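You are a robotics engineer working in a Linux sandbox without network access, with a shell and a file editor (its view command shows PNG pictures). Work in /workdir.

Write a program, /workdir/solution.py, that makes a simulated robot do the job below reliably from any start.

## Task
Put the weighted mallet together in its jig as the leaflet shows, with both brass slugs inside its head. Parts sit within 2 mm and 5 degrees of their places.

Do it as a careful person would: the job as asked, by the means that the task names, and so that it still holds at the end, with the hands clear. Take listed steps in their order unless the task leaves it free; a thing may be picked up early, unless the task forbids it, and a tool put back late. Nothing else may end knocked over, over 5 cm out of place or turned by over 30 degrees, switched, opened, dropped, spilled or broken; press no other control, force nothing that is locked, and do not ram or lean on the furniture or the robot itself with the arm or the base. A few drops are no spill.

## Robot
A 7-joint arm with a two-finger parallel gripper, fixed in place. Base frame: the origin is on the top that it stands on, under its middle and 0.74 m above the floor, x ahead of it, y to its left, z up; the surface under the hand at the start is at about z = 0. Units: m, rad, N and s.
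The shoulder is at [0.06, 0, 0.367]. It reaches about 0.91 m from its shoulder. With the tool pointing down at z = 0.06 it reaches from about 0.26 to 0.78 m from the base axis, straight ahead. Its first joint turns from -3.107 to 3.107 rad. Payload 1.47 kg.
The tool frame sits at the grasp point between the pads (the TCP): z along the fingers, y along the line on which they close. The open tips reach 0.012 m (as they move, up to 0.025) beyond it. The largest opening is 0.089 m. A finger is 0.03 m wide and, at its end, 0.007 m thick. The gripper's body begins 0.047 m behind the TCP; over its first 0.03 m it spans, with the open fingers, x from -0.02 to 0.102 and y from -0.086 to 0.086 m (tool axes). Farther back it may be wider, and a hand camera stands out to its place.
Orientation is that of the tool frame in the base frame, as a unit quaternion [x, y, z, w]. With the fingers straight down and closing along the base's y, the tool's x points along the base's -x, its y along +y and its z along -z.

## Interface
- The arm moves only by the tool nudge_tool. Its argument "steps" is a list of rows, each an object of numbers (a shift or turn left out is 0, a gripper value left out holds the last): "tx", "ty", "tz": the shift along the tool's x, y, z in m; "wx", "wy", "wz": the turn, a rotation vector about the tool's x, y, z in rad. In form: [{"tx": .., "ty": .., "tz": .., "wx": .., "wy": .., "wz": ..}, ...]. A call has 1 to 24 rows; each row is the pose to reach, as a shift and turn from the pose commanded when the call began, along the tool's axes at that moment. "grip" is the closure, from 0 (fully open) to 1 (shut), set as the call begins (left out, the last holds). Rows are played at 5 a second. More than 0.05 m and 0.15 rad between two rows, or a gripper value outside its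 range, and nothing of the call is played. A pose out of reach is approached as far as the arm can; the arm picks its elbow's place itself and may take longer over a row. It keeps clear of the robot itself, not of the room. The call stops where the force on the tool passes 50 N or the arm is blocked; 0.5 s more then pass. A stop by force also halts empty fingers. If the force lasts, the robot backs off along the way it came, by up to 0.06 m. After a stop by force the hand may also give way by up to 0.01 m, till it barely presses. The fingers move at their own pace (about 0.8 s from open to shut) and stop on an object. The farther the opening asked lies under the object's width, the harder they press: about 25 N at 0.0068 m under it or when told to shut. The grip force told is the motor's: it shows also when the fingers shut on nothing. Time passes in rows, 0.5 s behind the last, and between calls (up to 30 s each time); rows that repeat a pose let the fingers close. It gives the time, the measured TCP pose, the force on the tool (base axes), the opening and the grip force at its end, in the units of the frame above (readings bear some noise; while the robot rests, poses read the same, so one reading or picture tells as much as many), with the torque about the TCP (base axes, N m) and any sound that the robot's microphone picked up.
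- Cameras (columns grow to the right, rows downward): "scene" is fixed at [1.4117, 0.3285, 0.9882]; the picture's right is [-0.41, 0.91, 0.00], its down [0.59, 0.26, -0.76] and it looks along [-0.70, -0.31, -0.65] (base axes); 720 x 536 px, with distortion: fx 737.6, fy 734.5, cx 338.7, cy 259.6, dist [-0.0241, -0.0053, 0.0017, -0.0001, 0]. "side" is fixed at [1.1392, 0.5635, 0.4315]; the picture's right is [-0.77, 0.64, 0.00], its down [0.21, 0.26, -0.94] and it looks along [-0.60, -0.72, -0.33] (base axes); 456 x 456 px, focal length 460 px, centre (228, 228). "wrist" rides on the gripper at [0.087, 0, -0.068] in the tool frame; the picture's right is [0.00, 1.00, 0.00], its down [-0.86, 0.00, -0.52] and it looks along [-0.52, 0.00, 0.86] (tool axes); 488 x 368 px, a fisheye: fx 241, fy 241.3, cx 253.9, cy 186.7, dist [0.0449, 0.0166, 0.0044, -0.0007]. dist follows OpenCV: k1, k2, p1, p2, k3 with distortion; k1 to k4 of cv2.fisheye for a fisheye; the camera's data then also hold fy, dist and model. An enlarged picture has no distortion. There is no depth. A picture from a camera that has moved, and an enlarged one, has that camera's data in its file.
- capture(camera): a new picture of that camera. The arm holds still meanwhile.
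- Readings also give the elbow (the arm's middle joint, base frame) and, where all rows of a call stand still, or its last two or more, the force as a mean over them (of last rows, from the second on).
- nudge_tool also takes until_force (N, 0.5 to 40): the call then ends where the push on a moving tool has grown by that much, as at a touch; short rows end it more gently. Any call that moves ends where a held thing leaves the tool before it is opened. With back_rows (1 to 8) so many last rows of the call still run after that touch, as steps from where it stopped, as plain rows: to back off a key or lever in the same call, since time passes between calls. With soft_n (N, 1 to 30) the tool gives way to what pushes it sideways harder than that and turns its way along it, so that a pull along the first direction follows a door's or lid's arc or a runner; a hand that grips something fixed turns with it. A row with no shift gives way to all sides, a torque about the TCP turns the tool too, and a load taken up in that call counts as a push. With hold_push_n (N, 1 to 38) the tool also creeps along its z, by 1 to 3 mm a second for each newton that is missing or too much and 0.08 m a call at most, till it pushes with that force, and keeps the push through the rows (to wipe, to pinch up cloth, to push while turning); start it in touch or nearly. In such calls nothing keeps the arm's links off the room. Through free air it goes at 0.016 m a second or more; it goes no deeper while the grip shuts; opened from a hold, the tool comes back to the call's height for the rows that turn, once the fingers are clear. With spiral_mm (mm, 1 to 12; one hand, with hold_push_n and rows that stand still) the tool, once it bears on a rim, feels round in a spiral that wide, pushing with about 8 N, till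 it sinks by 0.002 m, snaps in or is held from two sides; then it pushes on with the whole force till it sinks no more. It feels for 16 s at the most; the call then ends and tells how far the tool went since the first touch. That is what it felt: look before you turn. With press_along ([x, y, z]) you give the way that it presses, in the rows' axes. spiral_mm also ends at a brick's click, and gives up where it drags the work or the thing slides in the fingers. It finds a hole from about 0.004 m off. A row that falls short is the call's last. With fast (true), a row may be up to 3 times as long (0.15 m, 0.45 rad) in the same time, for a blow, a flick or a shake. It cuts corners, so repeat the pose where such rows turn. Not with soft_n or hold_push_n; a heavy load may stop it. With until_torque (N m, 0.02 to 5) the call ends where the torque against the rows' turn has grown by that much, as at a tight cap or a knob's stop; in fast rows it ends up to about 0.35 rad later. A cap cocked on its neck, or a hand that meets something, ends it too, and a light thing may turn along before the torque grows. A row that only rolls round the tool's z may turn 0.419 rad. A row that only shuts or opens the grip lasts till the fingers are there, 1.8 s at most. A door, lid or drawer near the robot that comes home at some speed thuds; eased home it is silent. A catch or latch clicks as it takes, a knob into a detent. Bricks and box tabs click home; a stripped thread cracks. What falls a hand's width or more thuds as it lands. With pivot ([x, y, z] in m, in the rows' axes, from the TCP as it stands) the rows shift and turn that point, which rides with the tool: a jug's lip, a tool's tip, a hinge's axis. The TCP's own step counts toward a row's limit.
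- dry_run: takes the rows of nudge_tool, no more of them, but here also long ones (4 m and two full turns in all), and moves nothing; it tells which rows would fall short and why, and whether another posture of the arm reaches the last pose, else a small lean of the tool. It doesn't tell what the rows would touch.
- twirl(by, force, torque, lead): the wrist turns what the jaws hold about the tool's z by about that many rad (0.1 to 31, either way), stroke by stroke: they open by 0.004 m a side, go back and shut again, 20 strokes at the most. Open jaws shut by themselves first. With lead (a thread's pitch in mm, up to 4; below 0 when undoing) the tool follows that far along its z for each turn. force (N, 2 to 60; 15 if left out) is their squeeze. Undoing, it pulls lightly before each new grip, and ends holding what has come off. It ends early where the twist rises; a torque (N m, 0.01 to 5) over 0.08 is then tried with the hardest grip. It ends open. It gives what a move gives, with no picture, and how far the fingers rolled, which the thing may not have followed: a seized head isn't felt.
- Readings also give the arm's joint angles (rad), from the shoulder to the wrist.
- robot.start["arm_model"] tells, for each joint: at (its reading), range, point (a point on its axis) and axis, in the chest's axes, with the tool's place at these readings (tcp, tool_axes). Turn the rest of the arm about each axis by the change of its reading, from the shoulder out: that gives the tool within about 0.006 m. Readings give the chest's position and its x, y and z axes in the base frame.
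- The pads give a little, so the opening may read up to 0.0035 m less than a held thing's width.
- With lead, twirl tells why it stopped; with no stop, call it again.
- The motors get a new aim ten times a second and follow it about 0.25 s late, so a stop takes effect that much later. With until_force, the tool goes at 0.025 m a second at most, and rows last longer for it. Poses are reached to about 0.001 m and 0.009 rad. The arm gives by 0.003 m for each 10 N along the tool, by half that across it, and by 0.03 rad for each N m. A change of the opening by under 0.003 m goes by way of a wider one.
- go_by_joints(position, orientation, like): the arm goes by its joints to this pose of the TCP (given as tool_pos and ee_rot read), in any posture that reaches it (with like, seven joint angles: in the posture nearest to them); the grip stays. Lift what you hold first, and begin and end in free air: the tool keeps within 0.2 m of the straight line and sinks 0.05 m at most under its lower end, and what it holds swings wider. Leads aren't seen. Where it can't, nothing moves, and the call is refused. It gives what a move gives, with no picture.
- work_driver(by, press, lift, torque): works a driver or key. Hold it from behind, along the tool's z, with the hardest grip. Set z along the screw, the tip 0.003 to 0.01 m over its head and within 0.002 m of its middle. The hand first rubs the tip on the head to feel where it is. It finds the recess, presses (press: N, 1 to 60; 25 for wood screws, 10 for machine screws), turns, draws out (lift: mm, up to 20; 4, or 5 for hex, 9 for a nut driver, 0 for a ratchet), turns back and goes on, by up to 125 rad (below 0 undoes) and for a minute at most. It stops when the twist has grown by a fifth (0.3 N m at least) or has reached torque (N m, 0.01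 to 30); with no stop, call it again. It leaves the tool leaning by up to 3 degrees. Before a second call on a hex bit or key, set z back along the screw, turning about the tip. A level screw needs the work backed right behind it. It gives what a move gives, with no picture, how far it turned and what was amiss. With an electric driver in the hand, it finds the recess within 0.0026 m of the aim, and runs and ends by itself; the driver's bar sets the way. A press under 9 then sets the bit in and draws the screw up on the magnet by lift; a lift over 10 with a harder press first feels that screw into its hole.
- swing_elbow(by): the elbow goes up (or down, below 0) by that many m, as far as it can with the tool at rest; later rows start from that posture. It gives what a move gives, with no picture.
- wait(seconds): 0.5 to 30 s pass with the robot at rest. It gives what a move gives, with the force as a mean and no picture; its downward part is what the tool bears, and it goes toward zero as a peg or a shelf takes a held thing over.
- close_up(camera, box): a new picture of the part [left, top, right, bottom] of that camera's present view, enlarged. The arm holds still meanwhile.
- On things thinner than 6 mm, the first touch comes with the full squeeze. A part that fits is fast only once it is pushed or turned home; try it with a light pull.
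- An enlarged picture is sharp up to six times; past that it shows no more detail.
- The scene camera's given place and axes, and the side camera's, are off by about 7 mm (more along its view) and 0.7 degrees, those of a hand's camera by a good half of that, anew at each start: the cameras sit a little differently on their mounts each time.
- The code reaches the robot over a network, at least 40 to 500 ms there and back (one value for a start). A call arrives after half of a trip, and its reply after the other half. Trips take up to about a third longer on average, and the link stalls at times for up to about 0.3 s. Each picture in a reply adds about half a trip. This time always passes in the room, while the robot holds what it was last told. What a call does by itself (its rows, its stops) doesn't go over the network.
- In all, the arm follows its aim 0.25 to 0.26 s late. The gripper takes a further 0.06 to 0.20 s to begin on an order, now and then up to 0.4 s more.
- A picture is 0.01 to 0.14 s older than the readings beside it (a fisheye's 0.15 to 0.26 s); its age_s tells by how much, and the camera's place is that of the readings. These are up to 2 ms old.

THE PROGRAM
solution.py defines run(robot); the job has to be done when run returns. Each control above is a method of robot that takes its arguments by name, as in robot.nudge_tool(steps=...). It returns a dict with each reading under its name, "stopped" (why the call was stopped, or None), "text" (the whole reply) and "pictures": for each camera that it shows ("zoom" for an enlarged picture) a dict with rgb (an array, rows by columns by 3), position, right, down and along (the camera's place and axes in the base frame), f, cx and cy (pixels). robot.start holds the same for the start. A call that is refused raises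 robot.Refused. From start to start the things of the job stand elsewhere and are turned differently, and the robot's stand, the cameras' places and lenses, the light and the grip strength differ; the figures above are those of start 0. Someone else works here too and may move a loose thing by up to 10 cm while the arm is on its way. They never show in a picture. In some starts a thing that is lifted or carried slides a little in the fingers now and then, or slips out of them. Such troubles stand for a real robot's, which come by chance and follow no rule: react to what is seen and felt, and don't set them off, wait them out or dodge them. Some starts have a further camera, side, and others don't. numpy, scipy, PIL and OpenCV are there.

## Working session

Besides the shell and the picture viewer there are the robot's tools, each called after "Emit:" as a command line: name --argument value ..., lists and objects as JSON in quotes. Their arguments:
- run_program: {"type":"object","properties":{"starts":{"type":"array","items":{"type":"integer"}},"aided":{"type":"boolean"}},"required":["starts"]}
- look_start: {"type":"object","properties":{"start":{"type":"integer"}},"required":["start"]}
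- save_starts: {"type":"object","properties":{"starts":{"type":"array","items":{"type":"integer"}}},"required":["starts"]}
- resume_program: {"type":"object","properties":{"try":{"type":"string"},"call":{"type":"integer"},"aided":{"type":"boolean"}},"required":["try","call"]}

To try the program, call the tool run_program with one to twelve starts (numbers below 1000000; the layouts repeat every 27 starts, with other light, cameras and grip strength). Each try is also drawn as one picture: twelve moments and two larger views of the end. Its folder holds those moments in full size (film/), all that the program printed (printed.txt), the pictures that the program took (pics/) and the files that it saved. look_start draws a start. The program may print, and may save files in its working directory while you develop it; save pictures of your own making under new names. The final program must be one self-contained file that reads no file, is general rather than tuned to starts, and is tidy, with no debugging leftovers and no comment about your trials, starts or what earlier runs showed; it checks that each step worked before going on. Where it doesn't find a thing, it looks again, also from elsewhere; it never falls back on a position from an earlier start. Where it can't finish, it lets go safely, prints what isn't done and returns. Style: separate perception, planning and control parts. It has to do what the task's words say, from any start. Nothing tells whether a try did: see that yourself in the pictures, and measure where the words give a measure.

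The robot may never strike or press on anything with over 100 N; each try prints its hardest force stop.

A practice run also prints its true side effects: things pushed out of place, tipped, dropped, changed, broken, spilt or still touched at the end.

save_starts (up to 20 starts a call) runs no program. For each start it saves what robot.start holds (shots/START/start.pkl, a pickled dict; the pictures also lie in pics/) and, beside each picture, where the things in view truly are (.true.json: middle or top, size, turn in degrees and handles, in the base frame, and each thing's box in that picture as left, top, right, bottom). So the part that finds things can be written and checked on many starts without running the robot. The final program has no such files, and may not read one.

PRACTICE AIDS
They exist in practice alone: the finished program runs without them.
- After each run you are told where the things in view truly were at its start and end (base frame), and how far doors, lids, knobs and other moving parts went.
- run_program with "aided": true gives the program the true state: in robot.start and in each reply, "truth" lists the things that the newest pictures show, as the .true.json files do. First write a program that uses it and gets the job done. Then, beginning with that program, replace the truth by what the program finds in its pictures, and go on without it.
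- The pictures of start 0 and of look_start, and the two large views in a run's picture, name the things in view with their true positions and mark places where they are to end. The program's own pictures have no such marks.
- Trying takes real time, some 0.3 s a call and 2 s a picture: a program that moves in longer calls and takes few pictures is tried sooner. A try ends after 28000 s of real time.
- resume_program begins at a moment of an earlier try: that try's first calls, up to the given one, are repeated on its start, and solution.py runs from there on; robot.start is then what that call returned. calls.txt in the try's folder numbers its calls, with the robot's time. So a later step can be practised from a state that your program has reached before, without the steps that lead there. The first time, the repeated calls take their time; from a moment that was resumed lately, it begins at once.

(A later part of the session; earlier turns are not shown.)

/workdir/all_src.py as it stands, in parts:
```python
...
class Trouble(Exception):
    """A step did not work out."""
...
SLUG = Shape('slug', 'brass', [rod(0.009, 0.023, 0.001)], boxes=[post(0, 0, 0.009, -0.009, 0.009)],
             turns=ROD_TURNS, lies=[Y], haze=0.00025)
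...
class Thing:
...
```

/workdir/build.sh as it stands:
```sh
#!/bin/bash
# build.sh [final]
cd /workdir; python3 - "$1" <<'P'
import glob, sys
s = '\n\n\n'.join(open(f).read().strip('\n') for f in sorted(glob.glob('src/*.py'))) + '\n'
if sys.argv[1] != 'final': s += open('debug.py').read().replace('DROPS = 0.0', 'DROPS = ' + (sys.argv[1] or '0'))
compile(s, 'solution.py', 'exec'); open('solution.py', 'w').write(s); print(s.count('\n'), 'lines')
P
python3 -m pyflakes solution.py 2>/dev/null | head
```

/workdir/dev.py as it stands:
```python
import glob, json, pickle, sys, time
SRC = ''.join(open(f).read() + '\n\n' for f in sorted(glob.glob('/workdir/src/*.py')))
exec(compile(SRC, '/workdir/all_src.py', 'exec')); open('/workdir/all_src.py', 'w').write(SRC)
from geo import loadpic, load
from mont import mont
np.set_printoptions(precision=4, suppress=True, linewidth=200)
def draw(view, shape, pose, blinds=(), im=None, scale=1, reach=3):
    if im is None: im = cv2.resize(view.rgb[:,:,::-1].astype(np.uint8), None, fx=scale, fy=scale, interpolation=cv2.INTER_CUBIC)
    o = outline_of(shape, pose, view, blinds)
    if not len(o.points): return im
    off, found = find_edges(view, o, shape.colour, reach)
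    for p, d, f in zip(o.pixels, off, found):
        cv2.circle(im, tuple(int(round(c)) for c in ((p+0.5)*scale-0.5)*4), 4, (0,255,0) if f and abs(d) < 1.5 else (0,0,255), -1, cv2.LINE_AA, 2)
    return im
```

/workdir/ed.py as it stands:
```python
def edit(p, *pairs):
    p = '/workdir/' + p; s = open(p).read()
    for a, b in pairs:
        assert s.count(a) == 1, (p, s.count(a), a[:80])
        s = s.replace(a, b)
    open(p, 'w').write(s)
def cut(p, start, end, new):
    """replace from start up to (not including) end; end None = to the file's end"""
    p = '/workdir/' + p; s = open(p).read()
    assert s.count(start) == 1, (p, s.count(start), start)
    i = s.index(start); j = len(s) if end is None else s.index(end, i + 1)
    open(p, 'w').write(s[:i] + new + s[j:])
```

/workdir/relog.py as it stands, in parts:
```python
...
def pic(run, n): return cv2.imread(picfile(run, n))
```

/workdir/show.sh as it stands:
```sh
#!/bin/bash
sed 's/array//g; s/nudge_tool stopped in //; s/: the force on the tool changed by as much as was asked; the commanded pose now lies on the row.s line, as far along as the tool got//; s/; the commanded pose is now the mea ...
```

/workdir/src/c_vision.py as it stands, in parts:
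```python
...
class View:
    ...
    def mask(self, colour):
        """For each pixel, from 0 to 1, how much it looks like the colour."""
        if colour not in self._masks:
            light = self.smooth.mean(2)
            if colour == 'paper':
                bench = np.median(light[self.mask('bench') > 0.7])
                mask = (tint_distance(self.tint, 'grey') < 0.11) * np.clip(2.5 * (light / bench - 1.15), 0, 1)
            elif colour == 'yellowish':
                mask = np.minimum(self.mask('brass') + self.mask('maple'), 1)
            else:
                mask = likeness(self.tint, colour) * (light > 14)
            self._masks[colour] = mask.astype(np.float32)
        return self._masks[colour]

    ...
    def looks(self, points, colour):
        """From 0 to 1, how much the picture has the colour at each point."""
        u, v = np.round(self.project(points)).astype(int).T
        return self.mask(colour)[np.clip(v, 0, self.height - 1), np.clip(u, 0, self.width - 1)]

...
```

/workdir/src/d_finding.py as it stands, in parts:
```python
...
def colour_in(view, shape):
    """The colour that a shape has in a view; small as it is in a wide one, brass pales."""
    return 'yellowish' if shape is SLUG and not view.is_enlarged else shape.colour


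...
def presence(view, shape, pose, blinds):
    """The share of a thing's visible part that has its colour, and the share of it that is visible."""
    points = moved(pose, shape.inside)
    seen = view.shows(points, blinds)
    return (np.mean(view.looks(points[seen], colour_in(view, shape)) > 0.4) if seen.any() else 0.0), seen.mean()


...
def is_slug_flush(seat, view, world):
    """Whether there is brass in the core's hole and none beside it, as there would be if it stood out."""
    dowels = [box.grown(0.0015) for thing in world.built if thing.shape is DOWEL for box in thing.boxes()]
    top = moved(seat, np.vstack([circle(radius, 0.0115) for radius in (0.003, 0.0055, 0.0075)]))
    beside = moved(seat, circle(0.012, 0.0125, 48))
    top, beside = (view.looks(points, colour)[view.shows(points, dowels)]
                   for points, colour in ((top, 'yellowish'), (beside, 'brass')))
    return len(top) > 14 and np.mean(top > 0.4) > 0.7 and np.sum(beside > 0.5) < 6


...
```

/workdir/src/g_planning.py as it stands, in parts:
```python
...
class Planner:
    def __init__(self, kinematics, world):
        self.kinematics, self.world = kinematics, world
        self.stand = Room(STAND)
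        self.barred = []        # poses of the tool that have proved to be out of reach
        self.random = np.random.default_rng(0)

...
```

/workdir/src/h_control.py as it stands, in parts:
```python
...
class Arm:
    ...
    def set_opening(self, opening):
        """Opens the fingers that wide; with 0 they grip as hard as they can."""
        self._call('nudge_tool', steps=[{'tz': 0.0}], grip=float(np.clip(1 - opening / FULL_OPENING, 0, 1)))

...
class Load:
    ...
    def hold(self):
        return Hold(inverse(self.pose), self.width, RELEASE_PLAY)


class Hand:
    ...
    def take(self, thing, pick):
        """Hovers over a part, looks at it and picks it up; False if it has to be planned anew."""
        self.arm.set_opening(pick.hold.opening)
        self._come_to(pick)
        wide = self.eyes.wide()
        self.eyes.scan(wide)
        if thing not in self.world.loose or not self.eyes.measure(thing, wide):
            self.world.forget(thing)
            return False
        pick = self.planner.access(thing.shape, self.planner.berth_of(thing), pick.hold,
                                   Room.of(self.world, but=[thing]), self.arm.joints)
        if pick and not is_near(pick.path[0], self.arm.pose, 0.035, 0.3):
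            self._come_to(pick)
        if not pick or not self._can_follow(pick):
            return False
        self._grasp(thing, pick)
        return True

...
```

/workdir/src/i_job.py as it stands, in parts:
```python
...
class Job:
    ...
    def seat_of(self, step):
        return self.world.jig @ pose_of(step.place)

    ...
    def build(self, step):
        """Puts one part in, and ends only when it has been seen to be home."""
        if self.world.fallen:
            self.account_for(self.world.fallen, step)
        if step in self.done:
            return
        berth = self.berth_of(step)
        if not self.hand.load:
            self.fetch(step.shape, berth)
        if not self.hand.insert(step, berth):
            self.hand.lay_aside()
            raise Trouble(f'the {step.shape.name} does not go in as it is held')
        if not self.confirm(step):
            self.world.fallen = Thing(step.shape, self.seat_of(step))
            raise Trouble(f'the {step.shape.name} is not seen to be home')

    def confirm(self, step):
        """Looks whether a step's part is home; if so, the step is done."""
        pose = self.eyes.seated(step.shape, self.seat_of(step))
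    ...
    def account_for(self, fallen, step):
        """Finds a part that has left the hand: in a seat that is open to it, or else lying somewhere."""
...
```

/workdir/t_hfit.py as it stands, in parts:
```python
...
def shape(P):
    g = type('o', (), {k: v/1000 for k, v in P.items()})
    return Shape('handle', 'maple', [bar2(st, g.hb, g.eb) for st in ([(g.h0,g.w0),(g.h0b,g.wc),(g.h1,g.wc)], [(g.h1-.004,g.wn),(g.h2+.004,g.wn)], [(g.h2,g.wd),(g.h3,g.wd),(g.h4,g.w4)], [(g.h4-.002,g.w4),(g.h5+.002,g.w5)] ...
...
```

View /workdir/v/tv.png

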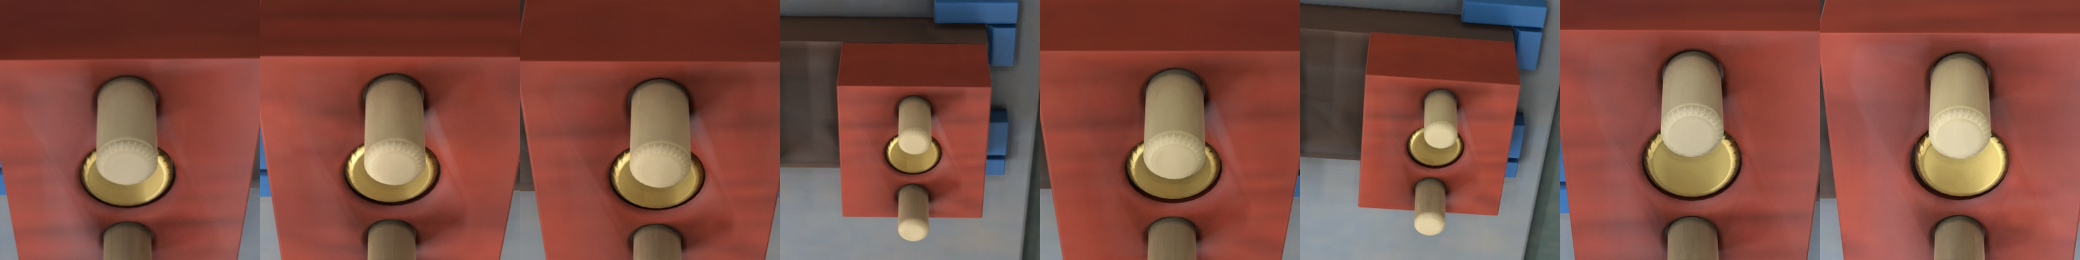

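```bash
cd /workdir && python3 - <<'P'
from ed import edit
edit('src/c_vision.py',
("""                mask = np.minimum(self.mask('brass') + self.mask('maple'), 1)
""", """                mask = np.minimum(self.mask('brass') + self.mask('maple'), 1)
            elif colour == 'gleaming':
                mask = np.maximum(self.mask('yellowish'), self.smooth.min(2) > 200)
"""))
edit('src/d_finding.py',
("""    return (np.mean(view.looks(points[seen], colour_in(view, shape)) > 0.4) if seen.any() else 0.0), seen.mean()
""", """    colour = 'gleaming' if shape is SLUG else shape.colour
    return (np.mean(view.looks(points[seen], colour) > 0.4) if seen.any() else 0.0), seen.mean()
"""),
("((top, 'yellowish'), (beside, 'brass'))", "((top, 'gleaming'), (beside, 'brass'))"))
edit('src/h_control.py',
("""        \"\"\"Hovers over a part, looks at it and picks it up; False if it has to be planned anew.\"\"\"
        self.arm.set_opening(pick.hold.opening)
""", """        \"\"\"Picks a part up; False if that has to be planned anew. A way that has failed is not tried again.\"\"\"
        try:
            return self._take(thing, pick)
        finally:
            if not self.load:
                self.planner.barred.append(pick.path[2])

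    def _take(self, thing, pick):
        self.arm.set_opening(pick.hold.opening)
"""))
edit('src/g_planning.py',
("# poses of the tool that have proved to be out of reach", "# poses of the tool at which something has failed"))
edit('src/i_job.py',
("""            self.world.fallen = Thing(step.shape, self.seat_of(step))
            raise Trouble(f'the {step.shape.name} is not seen to be home')
""", """            self.world.fallen = Thing(step.shape, self.seat_of(step))
            self.account_for(self.world.fallen, step)
        if step not in self.done:
            raise Trouble(f'the {step.shape.name} is not home')
"""))
P
sed -n 135,270p src/c_vision.py
```

```text
    def silhouette(self, pieces):
        """The pixels that convex pieces cover, each given by its corners."""
        image = np.zeros((self.height, self.width), np.uint8)
        for corners in pieces:
            hull = cv2.convexHull(np.clip(self.project(corners), -3000, 3000).astype(np.float32))
            cv2.fillConvexPoly(image, np.round(hull * 8).astype(np.int32), 1, shift=3)
        return image > 0


@dataclass
class Outline:
    """Points on the edges of a model that a view should show."""
    points: np.ndarray      # in the model's frame
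    pixels: np.ndarray
    normals: np.ndarray     # in the picture, pointing off the material
    is_rim: np.ndarray
    links: np.ndarray       # the two corners that each point lies between, and how far along


def _walk(ring, pixels, spacing):
    """Even steps round a closed ring of corners: rows of (corner, next corner, share of the way)."""
    following = np.roll(ring, -1)
    lengths = np.minimum(np.linalg.norm(pixels[following] - pixels[ring], axis=1), 2000)
    ends = np.cumsum(lengths)
    count = max(int(ends[-1] / spacing), 12)
    along = (np.arange(count) + 0.5) * ends[-1] / count
    edge = np.minimum(np.searchsorted(ends, along), len(ring) - 1)
    return np.column_stack([ring[edge], following[edge], 1 - (ends[edge] - along) / np.maximum(lengths[edge], 1e-9)])


def _depth_inside(polygon, points):
    """How deep points lie in a convex polygon that runs counterclockwise."""
    edges = unit(np.roll(polygon, -1, 0) - polygon)
    offset = points[:, None] - polygon
    return (edges[:, 0] * offset[..., 1] - edges[:, 1] * offset[..., 0]).min(1)


def outline_of(shape, pose, view, blinds=(), spacing=6.0):
    to_camera = inverse(view.pose) @ pose
    corners = moved(to_camera, shape.corners)
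    flat = corners[:, :2] / np.maximum(corners[:, 2:], 0.004) * view.focal[0]
    rings = [piece[cv2.convexHull(flat[piece].astype(np.float32), returnPoints=False).ravel()]
             for piece in shape.pieces]
    eye = inverse(to_camera)[:3, 3]
    rims = [rim for rim, side in shape.rims if unit(eye - shape.corners[rim].mean(0))[2] * side > 0.25]
    walks = [_walk(ring, flat, spacing) for ring in rings] + [_walk(rim, flat, spacing * 0.6) for rim in rims]
    owner = np.concatenate([np.full(len(walk), k) for k, walk in enumerate(walks)])
    links = np.vstack(walks)
    first, second = links[:, 0].astype(int), links[:, 1].astype(int)
    depth = np.maximum(corners[:, 2], 0.004)
    links[:, 2] = links[:, 2] * depth[first] / (links[:, 2] * depth[first] + (1 - links[:, 2]) * depth[second])
    way = shape.corners[second] - shape.corners[first]
    points = shape.corners[first] + way * links[:, 2:]
    local = moved(to_camera, points)
    pixels = view.pixels(local)
    tangents = unit(view.pixels(moved(to_camera, points + 1e-4 * unit(way))) - pixels)
    normals = np.column_stack([tangents[:, 1], -tangents[:, 0]])
    is_rim = owner >= len(rings)
    keep = view.shows(moved(pose, points), blinds, border=4)
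    beside = local[:, :2] / np.maximum(local[:, 2:], 0.004) * view.focal[0] + 1.5 * normals
    for k, ring in enumerate(rings):
        if len(rings) > 1 and len(ring) > 2:
            keep &= (owner == k) | is_rim | (_depth_inside(flat[ring], beside) < -1)
    return Outline(points[keep], pixels[keep], normals[keep], is_rim[keep], links[keep])


def find_edges(view, outline, colour, reach):
    """How far along its normal each outline point's edge lies, and whether there is one."""
    side = 3
    offsets = np.arange(-reach - side - 1, reach + side + 1.5)
    pixels = outline.pixels[:, None] + offsets[:, None] * outline.normals[:, None]
    rgb = view.sample(view.smooth, pixels)
    tint = view.sample(view.tint, pixels)
    own, away = np.sqrt(likeness(tint, colour)), tint_distance(tint, colour)
    slope = np.linalg.norm(np.gradient(rgb, axis=1), axis=2)
    light = rgb.sum(2) + 20
    inner, outer, middle = slice(0, -2 * side), slice(2 * side, None), slice(side, -side)
    darker = 2.5 * (1 - light[:, outer] / light[:, inner])
    unlike = 1.6 * (away[:, outer] - away[:, inner]) / (away[:, outer] + away[:, inner] + 0.08)
    change = own[:, inner] * np.clip(np.where(outline.is_rim[:, None], darker, unlike), 0, 1)
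    slope, offsets = slope[:, middle], offsets[middle]
    score = change * np.sqrt(slope) * np.exp(-0.5 * (offsets / (reach + 1)) ** 2)
    rows = np.arange(len(score))
    best = np.clip(score.argmax(1), 1, len(offsets) - 2)
    found = change[rows, best] > 0.3
    best = np.clip(best - 1 + slope[rows[:, None], best[:, None] + [-1, 0, 1]].argmax(1), 1, len(offsets) - 2)
    before, at, after = slope[rows[:, None], best[:, None] + [-1, 0, 1]].T
    fine = np.clip(0.5 * (before - after) / np.minimum(before - 2 * at + after, -1e-6), -0.5, 0.5)
    return offsets[best] + fine, found


@dataclass
class Fit:
    pose: np.ndarray
    support: float = 0.0        # the share of the outline at which the picture has a matching edge
    count: int = 0              # the number of outline points that were in view
    information: np.ndarray = field(default_factory=lambda: np.zeros((6, 6)))


def fit_outline(shape, guess, views, spread, axes=np.eye(3), blinds=(), reach=0.006):
    """The pose at which the shape's outline lies on the edges in the views.

    spread tells how far the pose may be from the guess, as shifts along and turns about the
    given axes; reach is how far from the guessed outline the first search for edges goes.
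    """
    both = np.kron(np.eye(2), axes)
    prior = both @ np.diag(1 / np.square(spread)) @ both.T
    fit = Fit(guess)
    for share in (1, 1, 0.6, 0.4, 0.25, 0.12, 0, 0):
        rows, misses, noises, count = [], [], [], 0
        for view in views:
            outline = outline_of(shape, fit.pose, view, blinds)
            count += len(outline.points)
            if not len(outline.points):
                continue
            per_metre = view.focal[0] / np.linalg.norm(fit.pose[:3, 3] - view.eye)
            haze = max(shape.haze * per_metre, 0.6)
            window = int(np.clip(share * reach * per_metre, 1 + 2 * haze, 70))
            offsets, found = find_edges(view, outline, shape.colour, window)
            points = moved(fit.pose, outline.points[found])
            pull = np.column_stack([((view.project(points + 1e-5 * axis) - outline.pixels[found])
                                     * outline.normals[found]).sum(1) / 1e-5 for axis in np.eye(3)])
            rows.append(np.c_[pull, np.cross(points - fit.pose[:3, 3], pull)])
            misses.append(offsets[found])
            noises.append(np.tile([haze, max(0.3 * window, 1.3 * haze), haze * np.sqrt(max(found.sum() / 25, 1))],
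                                  (found.sum(), 1)))
        if sum(map(len, misses)) < 6:
            return Fit(guess, 0.0, count)
        rows, misses, (hazes, scales, sizes) = np.vstack(rows), np.concatenate(misses), np.vstack(noises).T
        step, weights = np.zeros(6), 1 / (1 + (misses / scales / 3) ** 2)
        for _ in range(5):
            weighted = rows.T * weights / sizes ** 2
            step = np.linalg.solve(weighted @ rows + prior, weighted @ misses - prior @ twist_to(guess, fit.pose))
            weights = 1 / (1 + ((misses - rows @ step) / scales) ** 2) ** 1.5
        support = np.sum(np.abs(misses - rows @ step) < 2.5 * hazes) / count
```

```bash
cd /workdir && ./build.sh 0
```

```text
2516 lines
```

Emit:
run_program --starts '[14,27,28,30,31,32,34,35,36,38,41,46]' --aided true

```text
start 14: the program ran to its end; ended at 2407 s after 1062 calls; force stops 0; side effects: none; picture: runs/019_start14/film.png
truly, at the start (base frame, m): mallet cheek middle [0.341, 0.23, 0.008], turned -138.0 degrees; mallet cheek middle [0.442, 0.289, 0.008], turned -136.0 degrees; mallet core middle [0.523, 0.183, 0.012], turned -150.0 degrees; brass slug middle [0.25, -0.269, 0.012], turned -178.0 degrees; mallet core middle [0.598, 0.302, 0.012], turned 41.0 degrees; brass slug middle [-0.074, -0.204, 0.012], turned 124.0 degrees; maple dowel middle [0.138, -0.257, 0.033], turned -143.0 degrees; maple dowel middle [0.104, -0.282, 0.033], turned -143.0 degrees; maple dowel middle [0.071, -0.308, 0.033], turned -143.0 degrees; maple dowel middle [0.038, -0.333, 0.033], turned -143.0 degrees; mallet handle middle [0.578, 0.04, 0.012], turned -144.0 degrees; mallet leaflet middle [0.56, -0.236, 0.133], turned -136.0 degrees
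truly, at the end (base frame, m): mallet cheek middle [0.349, 0.032, 0.02], turned -135.0 degrees; mallet cheek middle [0.442, 0.289, 0.008], turned -136.0 degrees; mallet core middle [0.322, 0.059, 0.04], turned -137.0 degrees; brass slug middle [0.322, 0.06, 0.04], turned -126.0 degrees; mallet core middle [0.377, 0.004, 0.04], turned 45.0 degrees; brass slug middle [0.377, 0.004, 0.04], turned -79.0 degrees; maple dowel middle [0.335, 0.072, 0.04], turned -58.0 degrees; maple dowel middle [0.309, 0.046, 0.04], turned -35.0 degrees; maple dowel middle [0.39, 0.017, 0.04], turned -78.0 degrees; maple dowel middle [0.364, -0.009, 0.04], turned -57.0 degrees; mallet handle middle [0.283, -0.546, 0.012], turned -142.0 degrees; mallet leaflet middle [0.56, -0.236, 0.133], turned -136.0 degrees
right core: the core has left the fingers
left core: the core has left the fingers
handle: the handle is not home
handle: the handle has left the fingers
handle: the arm was stopped (the held thing left the tool; the commanded pose is now the measured one)
handle: the handle has left the fingers
handle: the handle could not be taken
handle: the handle could not be taken
handle: the handle could not be taken
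handle: the handle could not be taken
handle: the handle has left the fingers
handle: the handle has left the fingers
Stopped: gave up on the handle.
Not done: handle, upper cheek.

start 27: the program ran to its end; ended at 660 s after 460 calls; force stops 0; side effects: none; picture: runs/019_start27/film.png
truly, at the start (base frame, m): mallet cheek middle [0.536, -0.022, 0.008], turned 62.0 degrees; mallet cheek middle [0.807, -0.136, 0.008], turned 98.0 degrees; mallet core middle [0.736, 0.088, 0.012], turned -143.0 degrees; brass slug middle [0.176, 0.063, 0.012], turned 96.0 degrees; mallet core middle [0.563, -0.31, 0.012], turned -51.0 degrees; brass slug middle [0.302, -0.272, 0.012], turned 56.0 degrees; maple dowel middle [0.172, -0.246, 0.033], turned -180.0 degrees; maple dowel middle [0.13, -0.246, 0.033], turned -180.0 degrees; maple dowel middle [0.088, -0.246, 0.033], turned -180.0 degrees; maple dowel middle [0.046, -0.247, 0.033], turned -180.0 degrees; mallet handle middle [0.789, -0.349, 0.012], turned 140.0 degrees; mallet leaflet middle [0.424, -0.49, 0.133], turned -178.0 degrees; dowel rack middle [0.109, -0.246, 0.011], turned -180.0 degrees
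truly, at the end (base frame, m): mallet cheek middle [0.52, -0.175, 0.02], turned 0.0 degrees; mallet cheek middle [0.52, -0.176, 0.06], turned -180.0 degrees; mallet core middle [0.52, -0.214, 0.04], turned -180.0 degrees; brass slug middle [0.52, -0.214, 0.04], turned 66.0 degrees; mallet core middle [0.52, -0.137, 0.04], turned 0.0 degrees; brass slug middle [0.52, -0.136, 0.04], turned -34.0 degrees; maple dowel middle [0.538, -0.137, 0.04], turned 101.0 degrees; maple dowel middle [0.501, -0.137, 0.04], turned 124.0 degrees; maple dowel middle [0.538, -0.214, 0.04], turned 124.0 degrees; maple dowel middle [0.501, -0.214, 0.04], turned 124.0 degrees; mallet handle middle [0.419, -0.175, 0.04], turned -180.0 degrees; mallet leaflet middle [0.424, -0.49, 0.133], turned -178.0 degrees
handle: the handle does not go in as it is held
The mallet is put together.

start 28: the program ran to its end; ended at 457 s after 339 calls; force stops 0; side effects: none; picture: runs/019_start28/film.png
truly, at the start (base frame, m): mallet cheek middle [0.476, 0.446, 0.008], turned 75.0 degrees; mallet cheek middle [0.775, 0.293, 0.008], turned -50.0 degrees; mallet core middle [0.627, 0.398, 0.012], turned 37.0 degrees; brass slug middle [0.316, 0.093, 0.012], turned 91.0 degrees; mallet core middle [0.627, 0.311, 0.012], turned 155.0 degrees; brass slug middle [0.135, 0.336, 0.012], turned 18.0 degrees; maple dowel middle [0.316, 0.424, 0.033], turned -159.0 degrees; maple dowel middle [0.277, 0.408, 0.033], turned -159.0 degrees; maple dowel middle [0.238, 0.393, 0.033], turned -159.0 degrees; maple dowel middle [0.199, 0.378, 0.033], turned -159.0 degrees; mallet handle middle [0.754, 0.14, 0.012], turned -171.0 degrees; mallet leaflet middle [0.423, -0.039, 0.133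], turned 178.0 degrees; dowel rack middle [0.257, 0.401, 0.011], turned -159.0 degrees
truly, at the end (base frame, m): mallet cheek middle [0.52, 0.225, 0.02], turned 0.0 degrees; mallet cheek middle [0.52, 0.225, 0.06], turned -180.0 degrees; mallet core middle [0.52, 0.263, 0.04], turned 0.0 degrees; brass slug middle [0.52, 0.263, 0.04], turned 141.0 degrees; mallet core middle [0.52, 0.186, 0.04], turned -180.0 degrees; brass slug middle [0.52, 0.186, 0.04], turned -37.0 degrees; maple dowel middle [0.539, 0.263, 0.04], turned 168.0 degrees; maple dowel middle [0.502, 0.263, 0.04], turned 167.0 degrees; maple dowel middle [0.539, 0.186, 0.04], turned 169.0 degrees; maple dowel middle [0.502, 0.186, 0.04], turned 146.0 degrees; mallet handle middle [0.418, 0.223, 0.04], turned -180.0 degrees; dowel rack middle [0.258, 0.401, 0.011], turned -158.0 degrees; mallet leaflet middle [0.423, -0.039, 0.133], turned 178.0 degrees
right core: the fingers did not close on the core
The mallet is put together.

start 30: the program ran to its end; ended at 553 s after 353 calls; force stops 0; side effects: none; picture: runs/019_start30/film.png
truly, at the start (base frame, m): mallet cheek middle [0.52, -0.233, 0.008], turned 143.0 degrees; mallet cheek middle [0.736, -0.134, 0.008], turned 126.0 degrees; mallet core middle [0.597, -0.347, 0.012], turned -12.0 degrees; brass slug middle [0.164, -0.001, 0.012], turned 23.0 degrees; mallet core middle [0.601, -0.069, 0.012], turned 143.0 degrees; brass slug middle [0.239, 0.099, 0.012], turned 137.0 degrees; maple dowel middle [0.28, 0.187, 0.033], turned 102.0 degrees; maple dowel middle [0.271, 0.228, 0.033], turned 102.0 degrees; maple dowel middle [0.262, 0.269, 0.033], turned 102.0 degrees; maple dowel middle [0.253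, 0.31, 0.033], turned 102.0 degrees; mallet handle middle [0.721, -0.434, 0.012], turned 52.0 degrees; dowel rack middle [0.267, 0.249, 0.011], turned 102.0 degrees
truly, at the end (base frame, m): mallet cheek middle [0.456, -0.138, 0.02], turned 135.0 degrees; mallet cheek middle [0.455, -0.138, 0.06], turned 135.0 degrees; mallet core middle [0.428, -0.166, 0.04], turned -46.0 degrees; brass slug middle [0.428, -0.166, 0.04], turned 11.0 degrees; mallet core middle [0.483, -0.111, 0.04], turned 135.0 degrees; brass slug middle [0.483, -0.111, 0.04], turned 53.0 degrees; maple dowel middle [0.496, -0.124, 0.04], turned 33.0 degrees; maple dowel middle [0.47, -0.098, 0.04], turned 34.0 degrees; maple dowel middle [0.441, -0.179, 0.04], turned 11.0 degrees; maple dowel middle [0.415, -0.152, 0.04], turned -12.0 degrees; mallet handle middle [0.385, -0.067, 0.04], turned 135.0 degrees; mallet leaflet middle [0.335, -0.345, 0.133], turned 132.0 degrees
The mallet is put together.

start 31: the program ran to its end; ended at 490 s after 319 calls; force stops 0; side effects: none; picture: runs/019_start31/film.png
truly, at the start (base frame, m): mallet cheek middle [0.262, -0.207, 0.008], turned 40.0 degrees; mallet cheek middle [0.573, -0.321, 0.008], turned 26.0 degrees; mallet core middle [0.791, -0.358, 0.012], turned -10.0 degrees; brass slug middle [0.395, 0.143, 0.012], turned -28.0 degrees; mallet core middle [0.678, -0.148, 0.012], turned 57.0 degrees; brass slug middle [0.23, 0.022, 0.012], turned 30.0 degrees; maple dowel middle [0.246, 0.095, 0.033], turned 139.0 degrees; maple dowel middle [0.214, 0.123, 0.033], turned 139.0 degrees; maple dowel middle [0.182, 0.151, 0.033], turned 139.0 degrees; maple dowel middle [0.151, 0.178, 0.033], turned 139.0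 degrees; mallet handle middle [0.561, -0.499, 0.012], turned 135.0 degrees
truly, at the end (base frame, m): mallet cheek middle [0.456, -0.209, 0.06], turned 135.0 degrees; mallet cheek middle [0.457, -0.209, 0.02], turned -45.0 degrees; mallet core middle [0.429, -0.236, 0.04], turned 135.0 degrees; brass slug middle [0.429, -0.237, 0.04], turned -85.0 degrees; mallet core middle [0.484, -0.181, 0.04], turned 135.0 degrees; brass slug middle [0.484, -0.181, 0.04], turned -8.0 degrees; maple dowel middle [0.497, -0.194, 0.04], turned 101.0 degrees; maple dowel middle [0.471, -0.168, 0.04], turned 124.0 degrees; maple dowel middle [0.443, -0.249, 0.04], turned 124.0 degrees; maple dowel middle [0.416, -0.223, 0.04], turned 147.0 degrees; mallet handle middle [0.385, -0.137, 0.04], turned 135.0 degrees
The mallet is put together.

start 32: the program ran to its end; ended at 505 s after 388 calls; force stops 0; side effects: none; picture: runs/019_start32/film.png
truly, at the start (base frame, m): mallet cheek middle [0.534, 0.365, 0.008], turned 71.0 degrees; mallet cheek middle [0.643, 0.235, 0.008], turned 165.0 degrees; mallet core middle [0.674, 0.371, 0.012], turned 150.0 degrees; brass slug middle [0.046, 0.275, 0.012], turned -167.0 degrees; mallet core middle [0.739, 0.03, 0.012], turned 138.0 degrees; brass slug middle [0.121, 0.307, 0.012], turned -66.0 degrees; maple dowel middle [0.212, 0.415, 0.033], turned 180.0 degrees; maple dowel middle [0.17, 0.415, 0.033], turned 180.0 degrees; maple dowel middle [0.128, 0.415, 0.033], turned 180.0 degrees; maple dowel middle [0.086, 0.415, 0.033], turned 180.0 degrees; mallet handle middle [0.683, 0.118, 0.012], turned 176.0 degrees; mallet leaflet middle [0.381, -0.076, 0.133], turned -169.0 degrees
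truly, at the end (base frame, m): mallet cheek middle [0.42, 0.226, 0.06], turned 0.0 degrees; mallet cheek middle [0.42, 0.225, 0.02], turned -180.0 degrees; mallet core middle [0.42, 0.265, 0.04], turned 0.0 degrees; brass slug middle [0.42, 0.187, 0.04], turned 99.0 degrees; mallet core middle [0.42, 0.187, 0.04], turned -180.0 degrees; brass slug middle [0.42, 0.265, 0.04], turned -111.0 degrees; maple dowel middle [0.438, 0.264, 0.04], turned 146.0 degrees; maple dowel middle [0.401, 0.264, 0.04], turned 124.0 degrees; maple dowel middle [0.401, 0.187, 0.04], turned 125.0 degrees; maple dowel middle [0.439, 0.187, 0.04], turned 123.0 degrees; mallet handle middle [0.319, 0.225, 0.04], turned -180.0 degrees; mallet leaflet middle [0.381, -0.076, 0.133], turned -169.0 degrees
jig: the arm was stopped (the arm was blocked (forearm on something outside); the commanded pose is now the measured one)
lower cheek: the cheek has left the fingers
lower cheek: the fingers met something on their way to the cheek
The mallet is put together.

start 34: the program ran to its end; ended at 430 s after 320 calls; force stops 0; side effects: none; picture: runs/019_start34/film.png
truly, at the start (base frame, m): mallet cheek middle [0.636, -0.329, 0.008], turned 35.0 degrees; mallet cheek middle [0.557, -0.444, 0.008], turned -178.0 degrees; mallet core middle [0.635, -0.532, 0.012], turned 124.0 degrees; brass slug middle [0.149, -0.118, 0.012], turned -174.0 degrees; mallet core middle [0.375, -0.596, 0.012], turned -120.0 degrees; brass slug middle [0.237, -0.37, 0.012], turned -48.0 degrees; maple dowel middle [0.287, 0.07, 0.033], turned 117.0 degrees; maple dowel middle [0.267, 0.107, 0.033], turned 117.0 degrees; maple dowel middle [0.248, 0.144, 0.033], turned 117.0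 degrees; maple dowel middle [0.229, 0.182, 0.033], turned 117.0 degrees; mallet handle middle [0.465, -0.53, 0.012], turned 132.0 degrees
truly, at the end (base frame, m): mallet cheek middle [0.385, -0.28, 0.06], turned -45.0 degrees; mallet cheek middle [0.386, -0.279, 0.02], turned 135.0 degrees; mallet core middle [0.358, -0.306, 0.04], turned -45.0 degrees; mallet core middle [0.413, -0.252, 0.04], turned -45.0 degrees; brass slug middle [0.413, -0.252, 0.04], turned -34.0 degrees; maple dowel middle [0.426, -0.265, 0.04], turned 172.0 degrees; maple dowel middle [0.4, -0.239, 0.04], turned 123.0 degrees; maple dowel middle [0.371, -0.32, 0.04], turned 125.0 degrees; maple dowel middle [0.345, -0.293, 0.04], turned 91.0 degrees; mallet handle middle [0.313, -0.208, 0.04], turned 135.0 degrees; mallet leaflet middle [0.086, -0.414, 0.133], turned 138.0 degrees
The mallet is put together.

start 35: the program ran to its end; ended at 534 s after 315 calls; force stops 0; side effects: none; picture: runs/019_start35/film.png
truly, at the start (base frame, m): mallet cheek middle [0.412, 0.393, 0.008], turned 32.0 degrees; mallet cheek middle [0.577, 0.385, 0.008], turned -126.0 degrees; mallet core middle [0.652, 0.477, 0.012], turned -6.0 degrees; brass slug middle [0.26, 0.143, 0.012], turned -34.0 degrees; mallet core middle [0.779, 0.366, 0.012], turned -165.0 degrees; brass slug middle [0.147, 0.082, 0.012], turned -167.0 degrees; maple dowel middle [0.297, -0.127, 0.033], turned -144.0 degrees; maple dowel middle [0.263, -0.151, 0.033], turned -144.0 degrees; maple dowel middle [0.229, -0.176, 0.033], turned -144.0 degrees; maple dowel middle [0.195, -0.2, 0.033], turned -144.0 degrees; mallet handle middle [0.685, 0.133, 0.012], turned 38.0 degrees
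truly, at the end (base frame, m): mallet cheek middle [0.491, 0.173, 0.06], turned 45.0 degrees; mallet cheek middle [0.492, 0.173, 0.02], turned -135.0 degrees; mallet core middle [0.519, 0.145, 0.04], turned -135.0 degrees; brass slug middle [0.464, 0.2, 0.04], turned -15.0 degrees; mallet core middle [0.464, 0.2, 0.04], turned 45.0 degrees; brass slug middle [0.519, 0.145, 0.04], turned -108.0 degrees; maple dowel middle [0.477, 0.213, 0.04], turned 146.0 degrees; maple dowel middle [0.451, 0.187, 0.04], turned -147.0 degrees; maple dowel middle [0.532, 0.159, 0.04], turned 169.0 degrees; maple dowel middle [0.506, 0.132, 0.04], turned 169.0 degrees; mallet handle middle [0.42, 0.101, 0.04], turned -135.0 degrees; mallet leaflet middle [0.694, -0.11, 0.133], turned -133.0 degrees
The mallet is put together.

start 36: the program ran to its end; ended at 4163 s after 2110 calls; force stops 0; side effects: none; picture: runs/019_start36/film.png
truly, at the start (base frame, m): mallet cheek middle [0.321, 0.306, 0.008], turned -117.0 degrees; mallet cheek middle [0.564, 0.294, 0.008], turned -170.0 degrees; mallet core middle [0.653, 0.132, 0.012], turned -178.0 degrees; brass slug middle [0.213, -0.001, 0.012], turned -75.0 degrees; mallet core middle [0.872, 0.105, 0.012], turned 65.0 degrees; brass slug middle [-0.101, 0.224, 0.012], turned -109.0 degrees; maple dowel middle [0.121, 0.266, 0.033], turned 146.0 degrees; maple dowel middle [0.086, 0.289, 0.033], turned 146.0 degrees; maple dowel middle [0.052, 0.313, 0.033], turned 146.0 degrees; maple dowel middle [0.017, 0.336, 0.033], turned 146.0 degrees; mallet handle middle [0.655, 0.025, 0.012], turned 177.0 degrees; dowel rack middle [0.069, 0.301, 0.011], turned 146.0 degrees
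truly, at the end (base frame, m): mallet cheek middle [0.42, 0.125, 0.02], turned -180.0 degrees; mallet cheek middle [0.564, 0.294, 0.008], turned -170.0 degrees; mallet core middle [0.421, 0.163, 0.04], turned -180.0 degrees; brass slug middle [0.421, 0.163, 0.04], turned -81.0 degrees; mallet core middle [0.42, 0.085, 0.04], turned 0.0 degrees; brass slug middle [0.42, 0.085, 0.04], turned -173.0 degrees; maple dowel middle [0.439, 0.163, 0.04], turned 146.0 degrees; maple dowel middle [0.402, 0.163, 0.04], turned 123.0 degrees; maple dowel middle [0.439, 0.086, 0.04], turned 124.0 degrees; maple dowel middle [0.402, 0.085, 0.04], turned 57.0 degrees; mallet handle middle [0.26, 0.399, 0.019], turned -180.0 degrees; dowel rack middle [0.07, 0.301, 0.011], turned 146.0 degrees
handle: the handle is not home
handle: the fingers did not close on the handle
handle: the arm fell short of its aim
handle: there is no way to take the handle
handle: the handle could not be taken
handle: the handle is not to be seen
handle: the handle is not to be seen
handle: the handle is not to be seen
handle: the handle is not to be seen
handle: the handle is not to be seen
Stopped: gave up on the handle.
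Not done: handle, upper cheek.

start 38: the program ran to its end; ended at 708 s after 387 calls; force stops 0; side effects: none; picture: runs/019_start38/film.png
truly, at the start (base frame, m): mallet cheek middle [0.21, -0.107, 0.008], turned 96.0 degrees; mallet cheek middle [0.21, 0.09, 0.008], turned 67.0 degrees; mallet core middle [0.422, 0.219, 0.012], turned -80.0 degrees; brass slug middle [0.668, -0.249, 0.012], turned -108.0 degrees; mallet core middle [0.209, 0.271, 0.012], turned -44.0 degrees; brass slug middle [0.458, -0.425, 0.012], turned 104.0 degrees; maple dowel middle [0.676, -0.316, 0.033], turned -33.0 degrees; maple dowel middle [0.711, -0.339, 0.033], turned -33.0 degrees; maple dowel middle [0.747, -0.362, 0.033], turned -33.0 degrees; maple dowel middle [0.782, -0.384, 0.033], turned -33.0 degrees; mallet handle middle [0.446, 0.019, 0.012], turned -45.0 degrees; mallet leaflet middle [0.659, 0.016, 0.133], turned -42.0 degrees
truly, at the end (base frame, m): mallet cheek middle [0.393, -0.074, 0.02], turned 135.0 degrees; mallet cheek middle [0.393, -0.073, 0.06], turned 135.0 degrees; mallet core middle [0.366, -0.101, 0.04], turned 135.0 degrees; brass slug middle [0.366, -0.101, 0.04], turned -125.0 degrees; mallet core middle [0.42, -0.046, 0.04], turned -45.0 degrees; brass slug middle [0.421, -0.046, 0.04], turned 106.0 degrees; maple dowel middle [0.353, -0.088, 0.04], turned -169.0 degrees; maple dowel middle [0.379, -0.114, 0.04], turned 123.0 degrees; maple dowel middle [0.407, -0.033, 0.04], turned -169.0 degrees; maple dowel middle [0.433, -0.059, 0.04], turned 169.0 degrees; mallet handle middle [0.465, -0.146, 0.04], turned -45.0 degrees; mallet leaflet middle [0.659, 0.016, 0.133], turned -42.0 degrees
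left core: the fingers did not close on the core
left slug: the slug has left the fingers
left slug: the arm was stopped (the held thing left the tool; the commanded pose is now the measured one)
solution.py:2469: RuntimeWarning: invalid value encountered in arccos
  P('  fallen', shape.name, r is not None, 'sup %.2f n %d' % (f.support, f.count), 'jig', (inverse(w.jig) @ f.pose)[:3, 3] * 1e3, 'tilt %.0f' % (np.arccos(abs(f.pose[2, 2])) / DEG), 'e', _err(shape, f.pose), 'true tilt', t.get('tilt'), 'cpu %.1f' % _S['cpu'])
The mallet is put together.

start 41: the program ran to its end; ended at 518 s after 372 calls; force stops 0; side effects: none; picture: runs/019_start41/film.png
truly, at the start (base frame, m): mallet cheek middle [0.341, 0.23, 0.008], turned -138.0 degrees; mallet cheek middle [0.442, 0.289, 0.008], turned -136.0 degrees; mallet core middle [0.523, 0.183, 0.012], turned -150.0 degrees; brass slug middle [0.25, -0.269, 0.012], turned -178.0 degrees; mallet core middle [0.598, 0.302, 0.012], turned 41.0 degrees; maple dowel middle [0.138, -0.257, 0.033], turned -143.0 degrees; maple dowel middle [0.104, -0.282, 0.033], turned -143.0 degrees; maple dowel middle [0.071, -0.308, 0.033], turned -143.0 degrees; maple dowel middle [0.038, -0.333, 0.033], turned -143.0 degrees; mallet handle middle [0.578, 0.04, 0.012], turned -144.0 degrees
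truly, at the end (base frame, m): mallet cheek middle [0.35, 0.032, 0.02], turned -135.0 degrees; mallet cheek middle [0.349, 0.031, 0.06], turned -135.0 degrees; mallet core middle [0.322, 0.059, 0.04], turned -134.0 degrees; brass slug middle [0.323, 0.059, 0.04], turned -126.0 degrees; mallet core middle [0.377, 0.005, 0.04], turned 44.0 degrees; maple dowel middle [0.335, 0.072, 0.04], turned -56.0 degrees; maple dowel middle [0.309, 0.046, 0.04], turned -50.0 degrees; maple dowel middle [0.39, 0.018, 0.04], turned -90.0 degrees; maple dowel middle [0.364, -0.009, 0.04], turned -95.0 degrees; mallet handle middle [0.279, -0.039, 0.04], turned -135.0 degrees; mallet leaflet middle [0.56, -0.236, 0.133], turned -136.0 degrees
left core: the core has left the fingers
The mallet is put together.

start 46: the program ran to its end; ended at 740 s after 502 calls; force stops 0; side effects: none; picture: runs/019_start46/film.png
truly, at the start (base frame, m): mallet cheek middle [0.512, -0.435, 0.008], turned 139.0 degrees; mallet cheek middle [0.382, -0.577, 0.008], turned -179.0 degrees; mallet core middle [0.225, -0.775, 0.012], turned -13.0 degrees; brass slug middle [0.475, -0.035, 0.012], turned -96.0 degrees; mallet core middle [0.375, -0.717, 0.012], turned 96.0 degrees; brass slug middle [0.391, 0.128, 0.012], turned -56.0 degrees; maple dowel middle [0.205, -0.003, 0.033], turned 63.0 degrees; maple dowel middle [0.224, 0.035, 0.033], turned 63.0 degrees; maple dowel middle [0.243, 0.073, 0.033], turned 63.0 degrees; maple dowel middle [0.262, 0.11, 0.033], turned 63.0 degrees; mallet handle middle [0.149, -0.565, 0.012], turned 96.0 degrees; mallet leaflet middle [-0.008, -0.455, 0.133], turned 90.0 degrees
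truly, at the end (base frame, m): mallet cheek middle [0.274, -0.371, 0.06], turned 90.0 degrees; mallet cheek middle [0.274, -0.37, 0.02], turned -90.0 degrees; mallet core middle [0.235, -0.371, 0.04], turned -90.0 degrees; brass slug middle [0.313, -0.371, 0.04], turned -122.0 degrees; mallet core middle [0.312, -0.37, 0.04], turned -90.0 degrees; brass slug middle [0.234, -0.371, 0.04], turned -146.0 degrees; maple dowel middle [0.313, -0.389, 0.04], turned 12.0 degrees; maple dowel middle [0.313, -0.352, 0.04], turned 11.0 degrees; maple dowel middle [0.235, -0.389, 0.04], turned 11.0 degrees; maple dowel middle [0.235, -0.352, 0.04], turned 33.0 degrees; mallet handle middle [0.274, -0.269, 0.04], turned 90.0 degrees
front left dowel: the dowel is not home
right slug: the slug has left the fingers
The mallet is put together.
```

```bash
cd /workdir; ./show.sh 019_start14 135 | grep -E 'seated core|take slug True|release' | sed -n 6,14p; ./show.sh 019_start14 135 | awk '/take handle/{f=1} f' | grep -v suspects | head -48
```

```text
209 343s release at -1.2 -38.2 40.5 F 0.9 2.8 6. 
212 347s seated core True sup 0.93 n 264 0.9 0.4 -0.7 0.3 0.4 -3.3
263 428s release at -0.6 39.1 40. F -1.5 3.4 5.3
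266 432s seated core True sup 0.93 n 297 0.9 -0. -0. -3.1 0.7 -2.5
277 453s take slug True tilt 10 w 18.2 cost 0.4 
284 464s release at -0.1 -38.9 52.2 F 0. -0.8 -1.3
306 503s take slug True tilt 20 w 17.9 cost 0.8 
313 514s release at 0. 40.3 53.1 F -0.3 0.7 -0.2
347 564s release at 101. -0.1 54.2 F -0.1 -0.3 1.4
332 542s take handle True tilt 20 w 27.5 cost 0.4 
336 546s held sup 0.92 n 235 -0.6 -0.4 -0. -4.5 e -0.8 0.5 0. 
340 548s held sup 0.94 n 233 0.2 -0.2 0. 2. e 0.2 0. 0.2
342 554s stop row 10 F -0.1 0.5 1.5
344 559s stop row 2 F 1.0 -0.3 -0.4
346 559s held sup 0.25 n 213 None
347 564s stop row 2 F -0.1 -0.3 1.4
347 564s release at 101. -0.1 54.2 F -0.1 -0.3 1.4
351 568s seated handle False sup 0.23 n 240 1.3 1.6 0.1 -2.1 2.1 -5.7
357 574s seated handle False sup 0.54 n 268 -5.8 7. 0.3 -1. 0.9 55.5
362 580s seated handle False sup 0.52 n 227 -7.4 9.2 0.5 -0.3 0.7 80.5
368 589s seated handle False sup 0.22 n 182 -1.6 -4. 0.1 0.3 -0.4 13. 
384 612s fallen handle True sup 0.70 n 280 jig 106.5 0.4 55.1 tilt 78 e -3.5 -4.2 -0.9 true tilt 6 cpu 7.9
384 612s !! handle: the handle is not home
384 612s detour handle True cpu 58
389 650s scan wrist cpu 0.1 +handle0.274 -0.044LYING e-3.5 -4.2 -0.9
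390 650s measure True sup 0.48 n 165 e -3.5 -4.2 -0.9
396 661s !! handle: the handle has left the fingers
397 662s stop go_by_joints the held thing left the tool F -0.7 0.2 -0.4
397 662s !! handle: the arm was stopped the held thing left the tool
403 668s seated handle False sup 0.50 n 241 -3. 2.9 0. -0.1 0.4 34.8
408 674s seated handle False sup 0.43 n 226 -4.3 8.9 0.2 0.8 -1.2 19. 
414 680s seated handle False sup 0.49 n 188 6.9 -12.6 0.6 -0.4 0.2 -63. 
417 686s scan wrist cpu 0.1 -handle
430 703s fallen handle True sup 0.86 n 281 jig 102. 1.2 52.4 tilt 39 e -0.8 -0.5 0.4 true tilt 38 cpu 7.8
435 721s scan wrist cpu 0.1 +handle0.278 -0.042LYING e-0.8 -0.5 0.4
436 721s measure True sup 0.98 n 239 e -0.7 -0.5 0.4
442 731s stop row 4: the held thing left the tool F -0.2 0.3 -0.3
442 731s !! handle: the handle has left the fingers
449 739s seated handle False sup 0.25 n 197 -5.5 5.3 0.2 0.5 -0.5 24.4
454 745s seated handle False sup 0.66 n 206 -2.1 5.3 0. -0.9 0.1 -55.9
461 753s seated handle False sup 0.16 n 209 -1.7 1.2 0. 0.8 -0.9 41.2
464 759s scan wrist cpu 0.1 -handle
477 778s fallen handle False sup 0.00 n 0 jig -570. 216.4 12. tilt 0 e 635.2 312.3 -32. true tilt 88 cpu 0.4
482 788s fallen handle False sup 0.07 n 209 jig -310. 230.7 239.8 tilt 14 e 461.1 118.6 195.8 true tilt 88 cpu 3.7
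499 815s fallen handle True sup 0.99 n 315 jig 100.8 -9.8 44. tilt 88 e 0.3 -0.8 0. true tilt 88 cpu 8.7
499 815s detour handle True cpu 49
504 852s scan wrist cpu 0.1 +handle0.271 -0.033LYING e 0.3 -0.8 0. 
505 852s measure True sup 1.00 n 243 e -0.1 -0.8 0. 
511 863s take handle True tilt 21 w 23.6 cost 1.1 
515 866s held sup 0.93 n 207 1.2 0.1 -0.1 -16.5 e -0. 0.1 -0.4
518 872s stop row 6 F 1.4 -0.3 -1.2
518 872s release at 170.2 157.7 18.9 F 1.4 -0.3 -1.2
520 876s detour handle True cpu 54
525 913s scan wrist cpu 0.1 +handle0.341 -0.2LYING e 0.5 0.9 -0.2
526 913s measure True sup 0.99 n 268 e 0.7 1.2 -0.2
532 925s take handle True tilt 0 w 23.7 cost 0.5 
537 930s held sup 0.94 n 221 0.6 -0.1 6.5 -18.8 e 0.4 0.2 -0.7
```

```bash
cd /workdir && ./show.sh 019_start36 135 | grep -E 'seated core'; ./show.sh 019_start36 135 | awk '/take handle/{f=1} f' | grep -v suspects | head -42
```

```text
194 307s seated core True sup 0.92 n 298 0.8 0.2 -0.5 -1. 2.7 0.2
229 372s seated core True sup 0.88 n 326 1.2 1.1 -0.6 4.1 -0.4 -0.8
293 478s take handle True tilt 10 w 27.5 cost 0.5 
298 483s held sup 0.96 n 235 0. -0.6 -0.1 2.2 e 1.3 0.7 0.2
302 486s held sup 0.97 n 238 0.1 -0.1 -0. 0.1 e 1.3 1.1 -0. 
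304 490s stop row 7 F -0.2 0.1 -1.2
306 496s stop row 5 F -0.3 0.0 1.3
308 496s held sup 0.96 n 238 -0.8 0.1 -1.6 104.9 e 1.2 0. -0. 
312 500s held sup 0.95 n 238 -0.2 0. 0.5 0.5 e 0.7 0.6 0.1
314 504s stop row 6 F -0.4 0.2 -0.1
316 510s stop row 5 F -0.6 0.1 -0.2
318 510s held sup 0.96 n 221 -0.3 -0.6 -1.4 107.6 e 0.3 0.7 -0.2
322 514s held sup 0.94 n 224 -0.5 0.6 0. -1.7 e 0.9 0.1 -0.1
324 518s stop row 5 F 0.3 0.5 -2.2
326 524s stop row 5 F 0.1 -0.1 1.2
328 524s held sup 0.29 n 203 None
329 528s stop row 3 F -0.5 0.5 -0.1
329 528s release at 100.4 0.6 54.1 F -0.5 0.5 -0.1
333 532s seated handle False sup 0.48 n 246 -1.3 -2.7 0. 0.2 0.8 -4.1
339 537s seated handle False sup 0.60 n 243 -0.9 -2.4 0.2 0.5 0.8 -17.4
344 544s seated handle False sup 0.65 n 197 -0.9 4.4 0.2 -0.7 0.2 19.8
350 552s seated handle False sup 0.55 n 200 1.2 -15.9 0.6 -0.5 -0.4 -66.1
367 575s fallen handle True sup 0.99 n 377 jig 100.4 -0.9 52.7 tilt 36 e 1.3 0.6 -0.3 true tilt 34 cpu 8.2
367 575s !! handle: the handle is not home
372 594s scan wrist cpu 0.1 +handle0.32 0.127LYING e 1.3 0.6 -0.3
373 594s measure True sup 0.96 n 234 e 1. 0.9 -0.3
379 604s !! handle: the fingers did not close on the handle
380 606s !! handle: the arm fell short of its aim
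387 613s scan wrist cpu 1.9 +cheek0.566 0.294 e 1.9 -0.5 -0. +handle0.297 0.109 e-22.3 -10.8 -20. -handle
392 622s measure True sup 0.57 n 237 e -44.3 1.8 -20. 
392 622s take handle False tilt 10 w 41.4 cost 1.1 
392 622s detour handle False cpu 16
392 622s !! handle: there is no way to take the handle
397 657s scan wrist cpu 1.2 +handle0.312 0.12LYING e -7.1 0.5 -13.2 -handle
397 657s detour handle True cpu 46
402 693s measure True sup 0.58 n 238 e -16.9 1.3 -13.2
408 704s take handle True tilt 0 w 23.6 cost 1.4 
412 708s held sup 0.66 n 199 0.1 0. -10.5 6.8 e -16.9 -0. -2.6
414 748s stop row 8 F -0.1 -0.8 0.1
414 748s release at 118.9 -272.3 19.3 F -0.1 -0.8 0.1
432 773s fallen handle True sup 1.00 n 311 jig 101.7 -273.5 18.8 tilt 90 e 0.9 1.2 -0.2 true tilt 90 cpu 6.2
432 773s detour handle True cpu 46
436 808s scan wrist cpu 0.1 +handle0.32 0.399LYING e 0.9 1.2 -0.2
437 808s measure True sup 1.00 n 264 e 2.5 1. -0.2
```

```bash
cd /workdir && ./show.sh 019_start27 135 | awk '/take handle/{f=1} f' | grep -E 'stop|release|seated|!!|take' | head -24; cat > t_m.py <<'P'
from relog import *
ims = [cv2.resize(pic(r, n), (490, 370)) for r, n in (('019_start36', 301), ('019_start36', 307), ('019_start36', 327), ('019_start14', 339), ('019_start14', 345), ('019_start14', 346))]
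cv2.imwrite('v/tv.png', np.vstack([np.hstack(ims[:3]), np.hstack(ims[3:])]))
P
python3 t_m.py
```

```text
286 406s take handle True tilt 40 w 27.3 cost 0.9 
297 418s stop row 6 F 0.5 0.7 -0.6
299 424s stop row 5 F -1.0 1.1 2.1
307 430s stop row 5 F 0.1 0.1 -1.5
309 436s stop row 4 F 0.4 0.6 -1.1
317 441s stop row 4 F 0.2 -0.8 -0.4
319 448s stop row 6 F -0.4 -0.6 0.9
327 454s stop row 5 F 0.4 0.1 -2.4
329 459s stop row 5 F -0.2 1.6 2.2
337 467s stop row 11 F -0.8 0.9 1.3
339 472s stop row 2 F -0.3 0.1 0.5
347 478s stop row 6 F 0.4 -0.1 -1.8
349 484s stop row 5 F -1.5 1.1 1.3
363 536s release at 98.2 -254.5 17.4 F 0.2 -1.1 -1.3
365 540s !! handle: the handle does not go in as it is held
372 547s seated handle False sup 0.00 n 215 0. 0. 0. 0. 0. 0.
377 551s seated handle False sup 0.00 n 210 0. 0. 0. 0. 0. 0.
383 559s seated handle False sup 0.00 n 223 0. 0. 0. 0. 0. 0.
409 600s take handle True tilt 0 w 27.5 cost 0.4 
419 608s stop row 6 F 0.0 0.5 -1.3
421 616s stop row 12 F 0.1 0.3 0.1
424 617s release at 101.9 0.5 40.3 F -0.4 0.4 -0.1
428 620s seated handle True sup 0.99 n 265 0.1 -0. -0.3 -0. 0.3 0.6
439 637s take cheek True tilt 20 w 56.1 cost 0.7 
```

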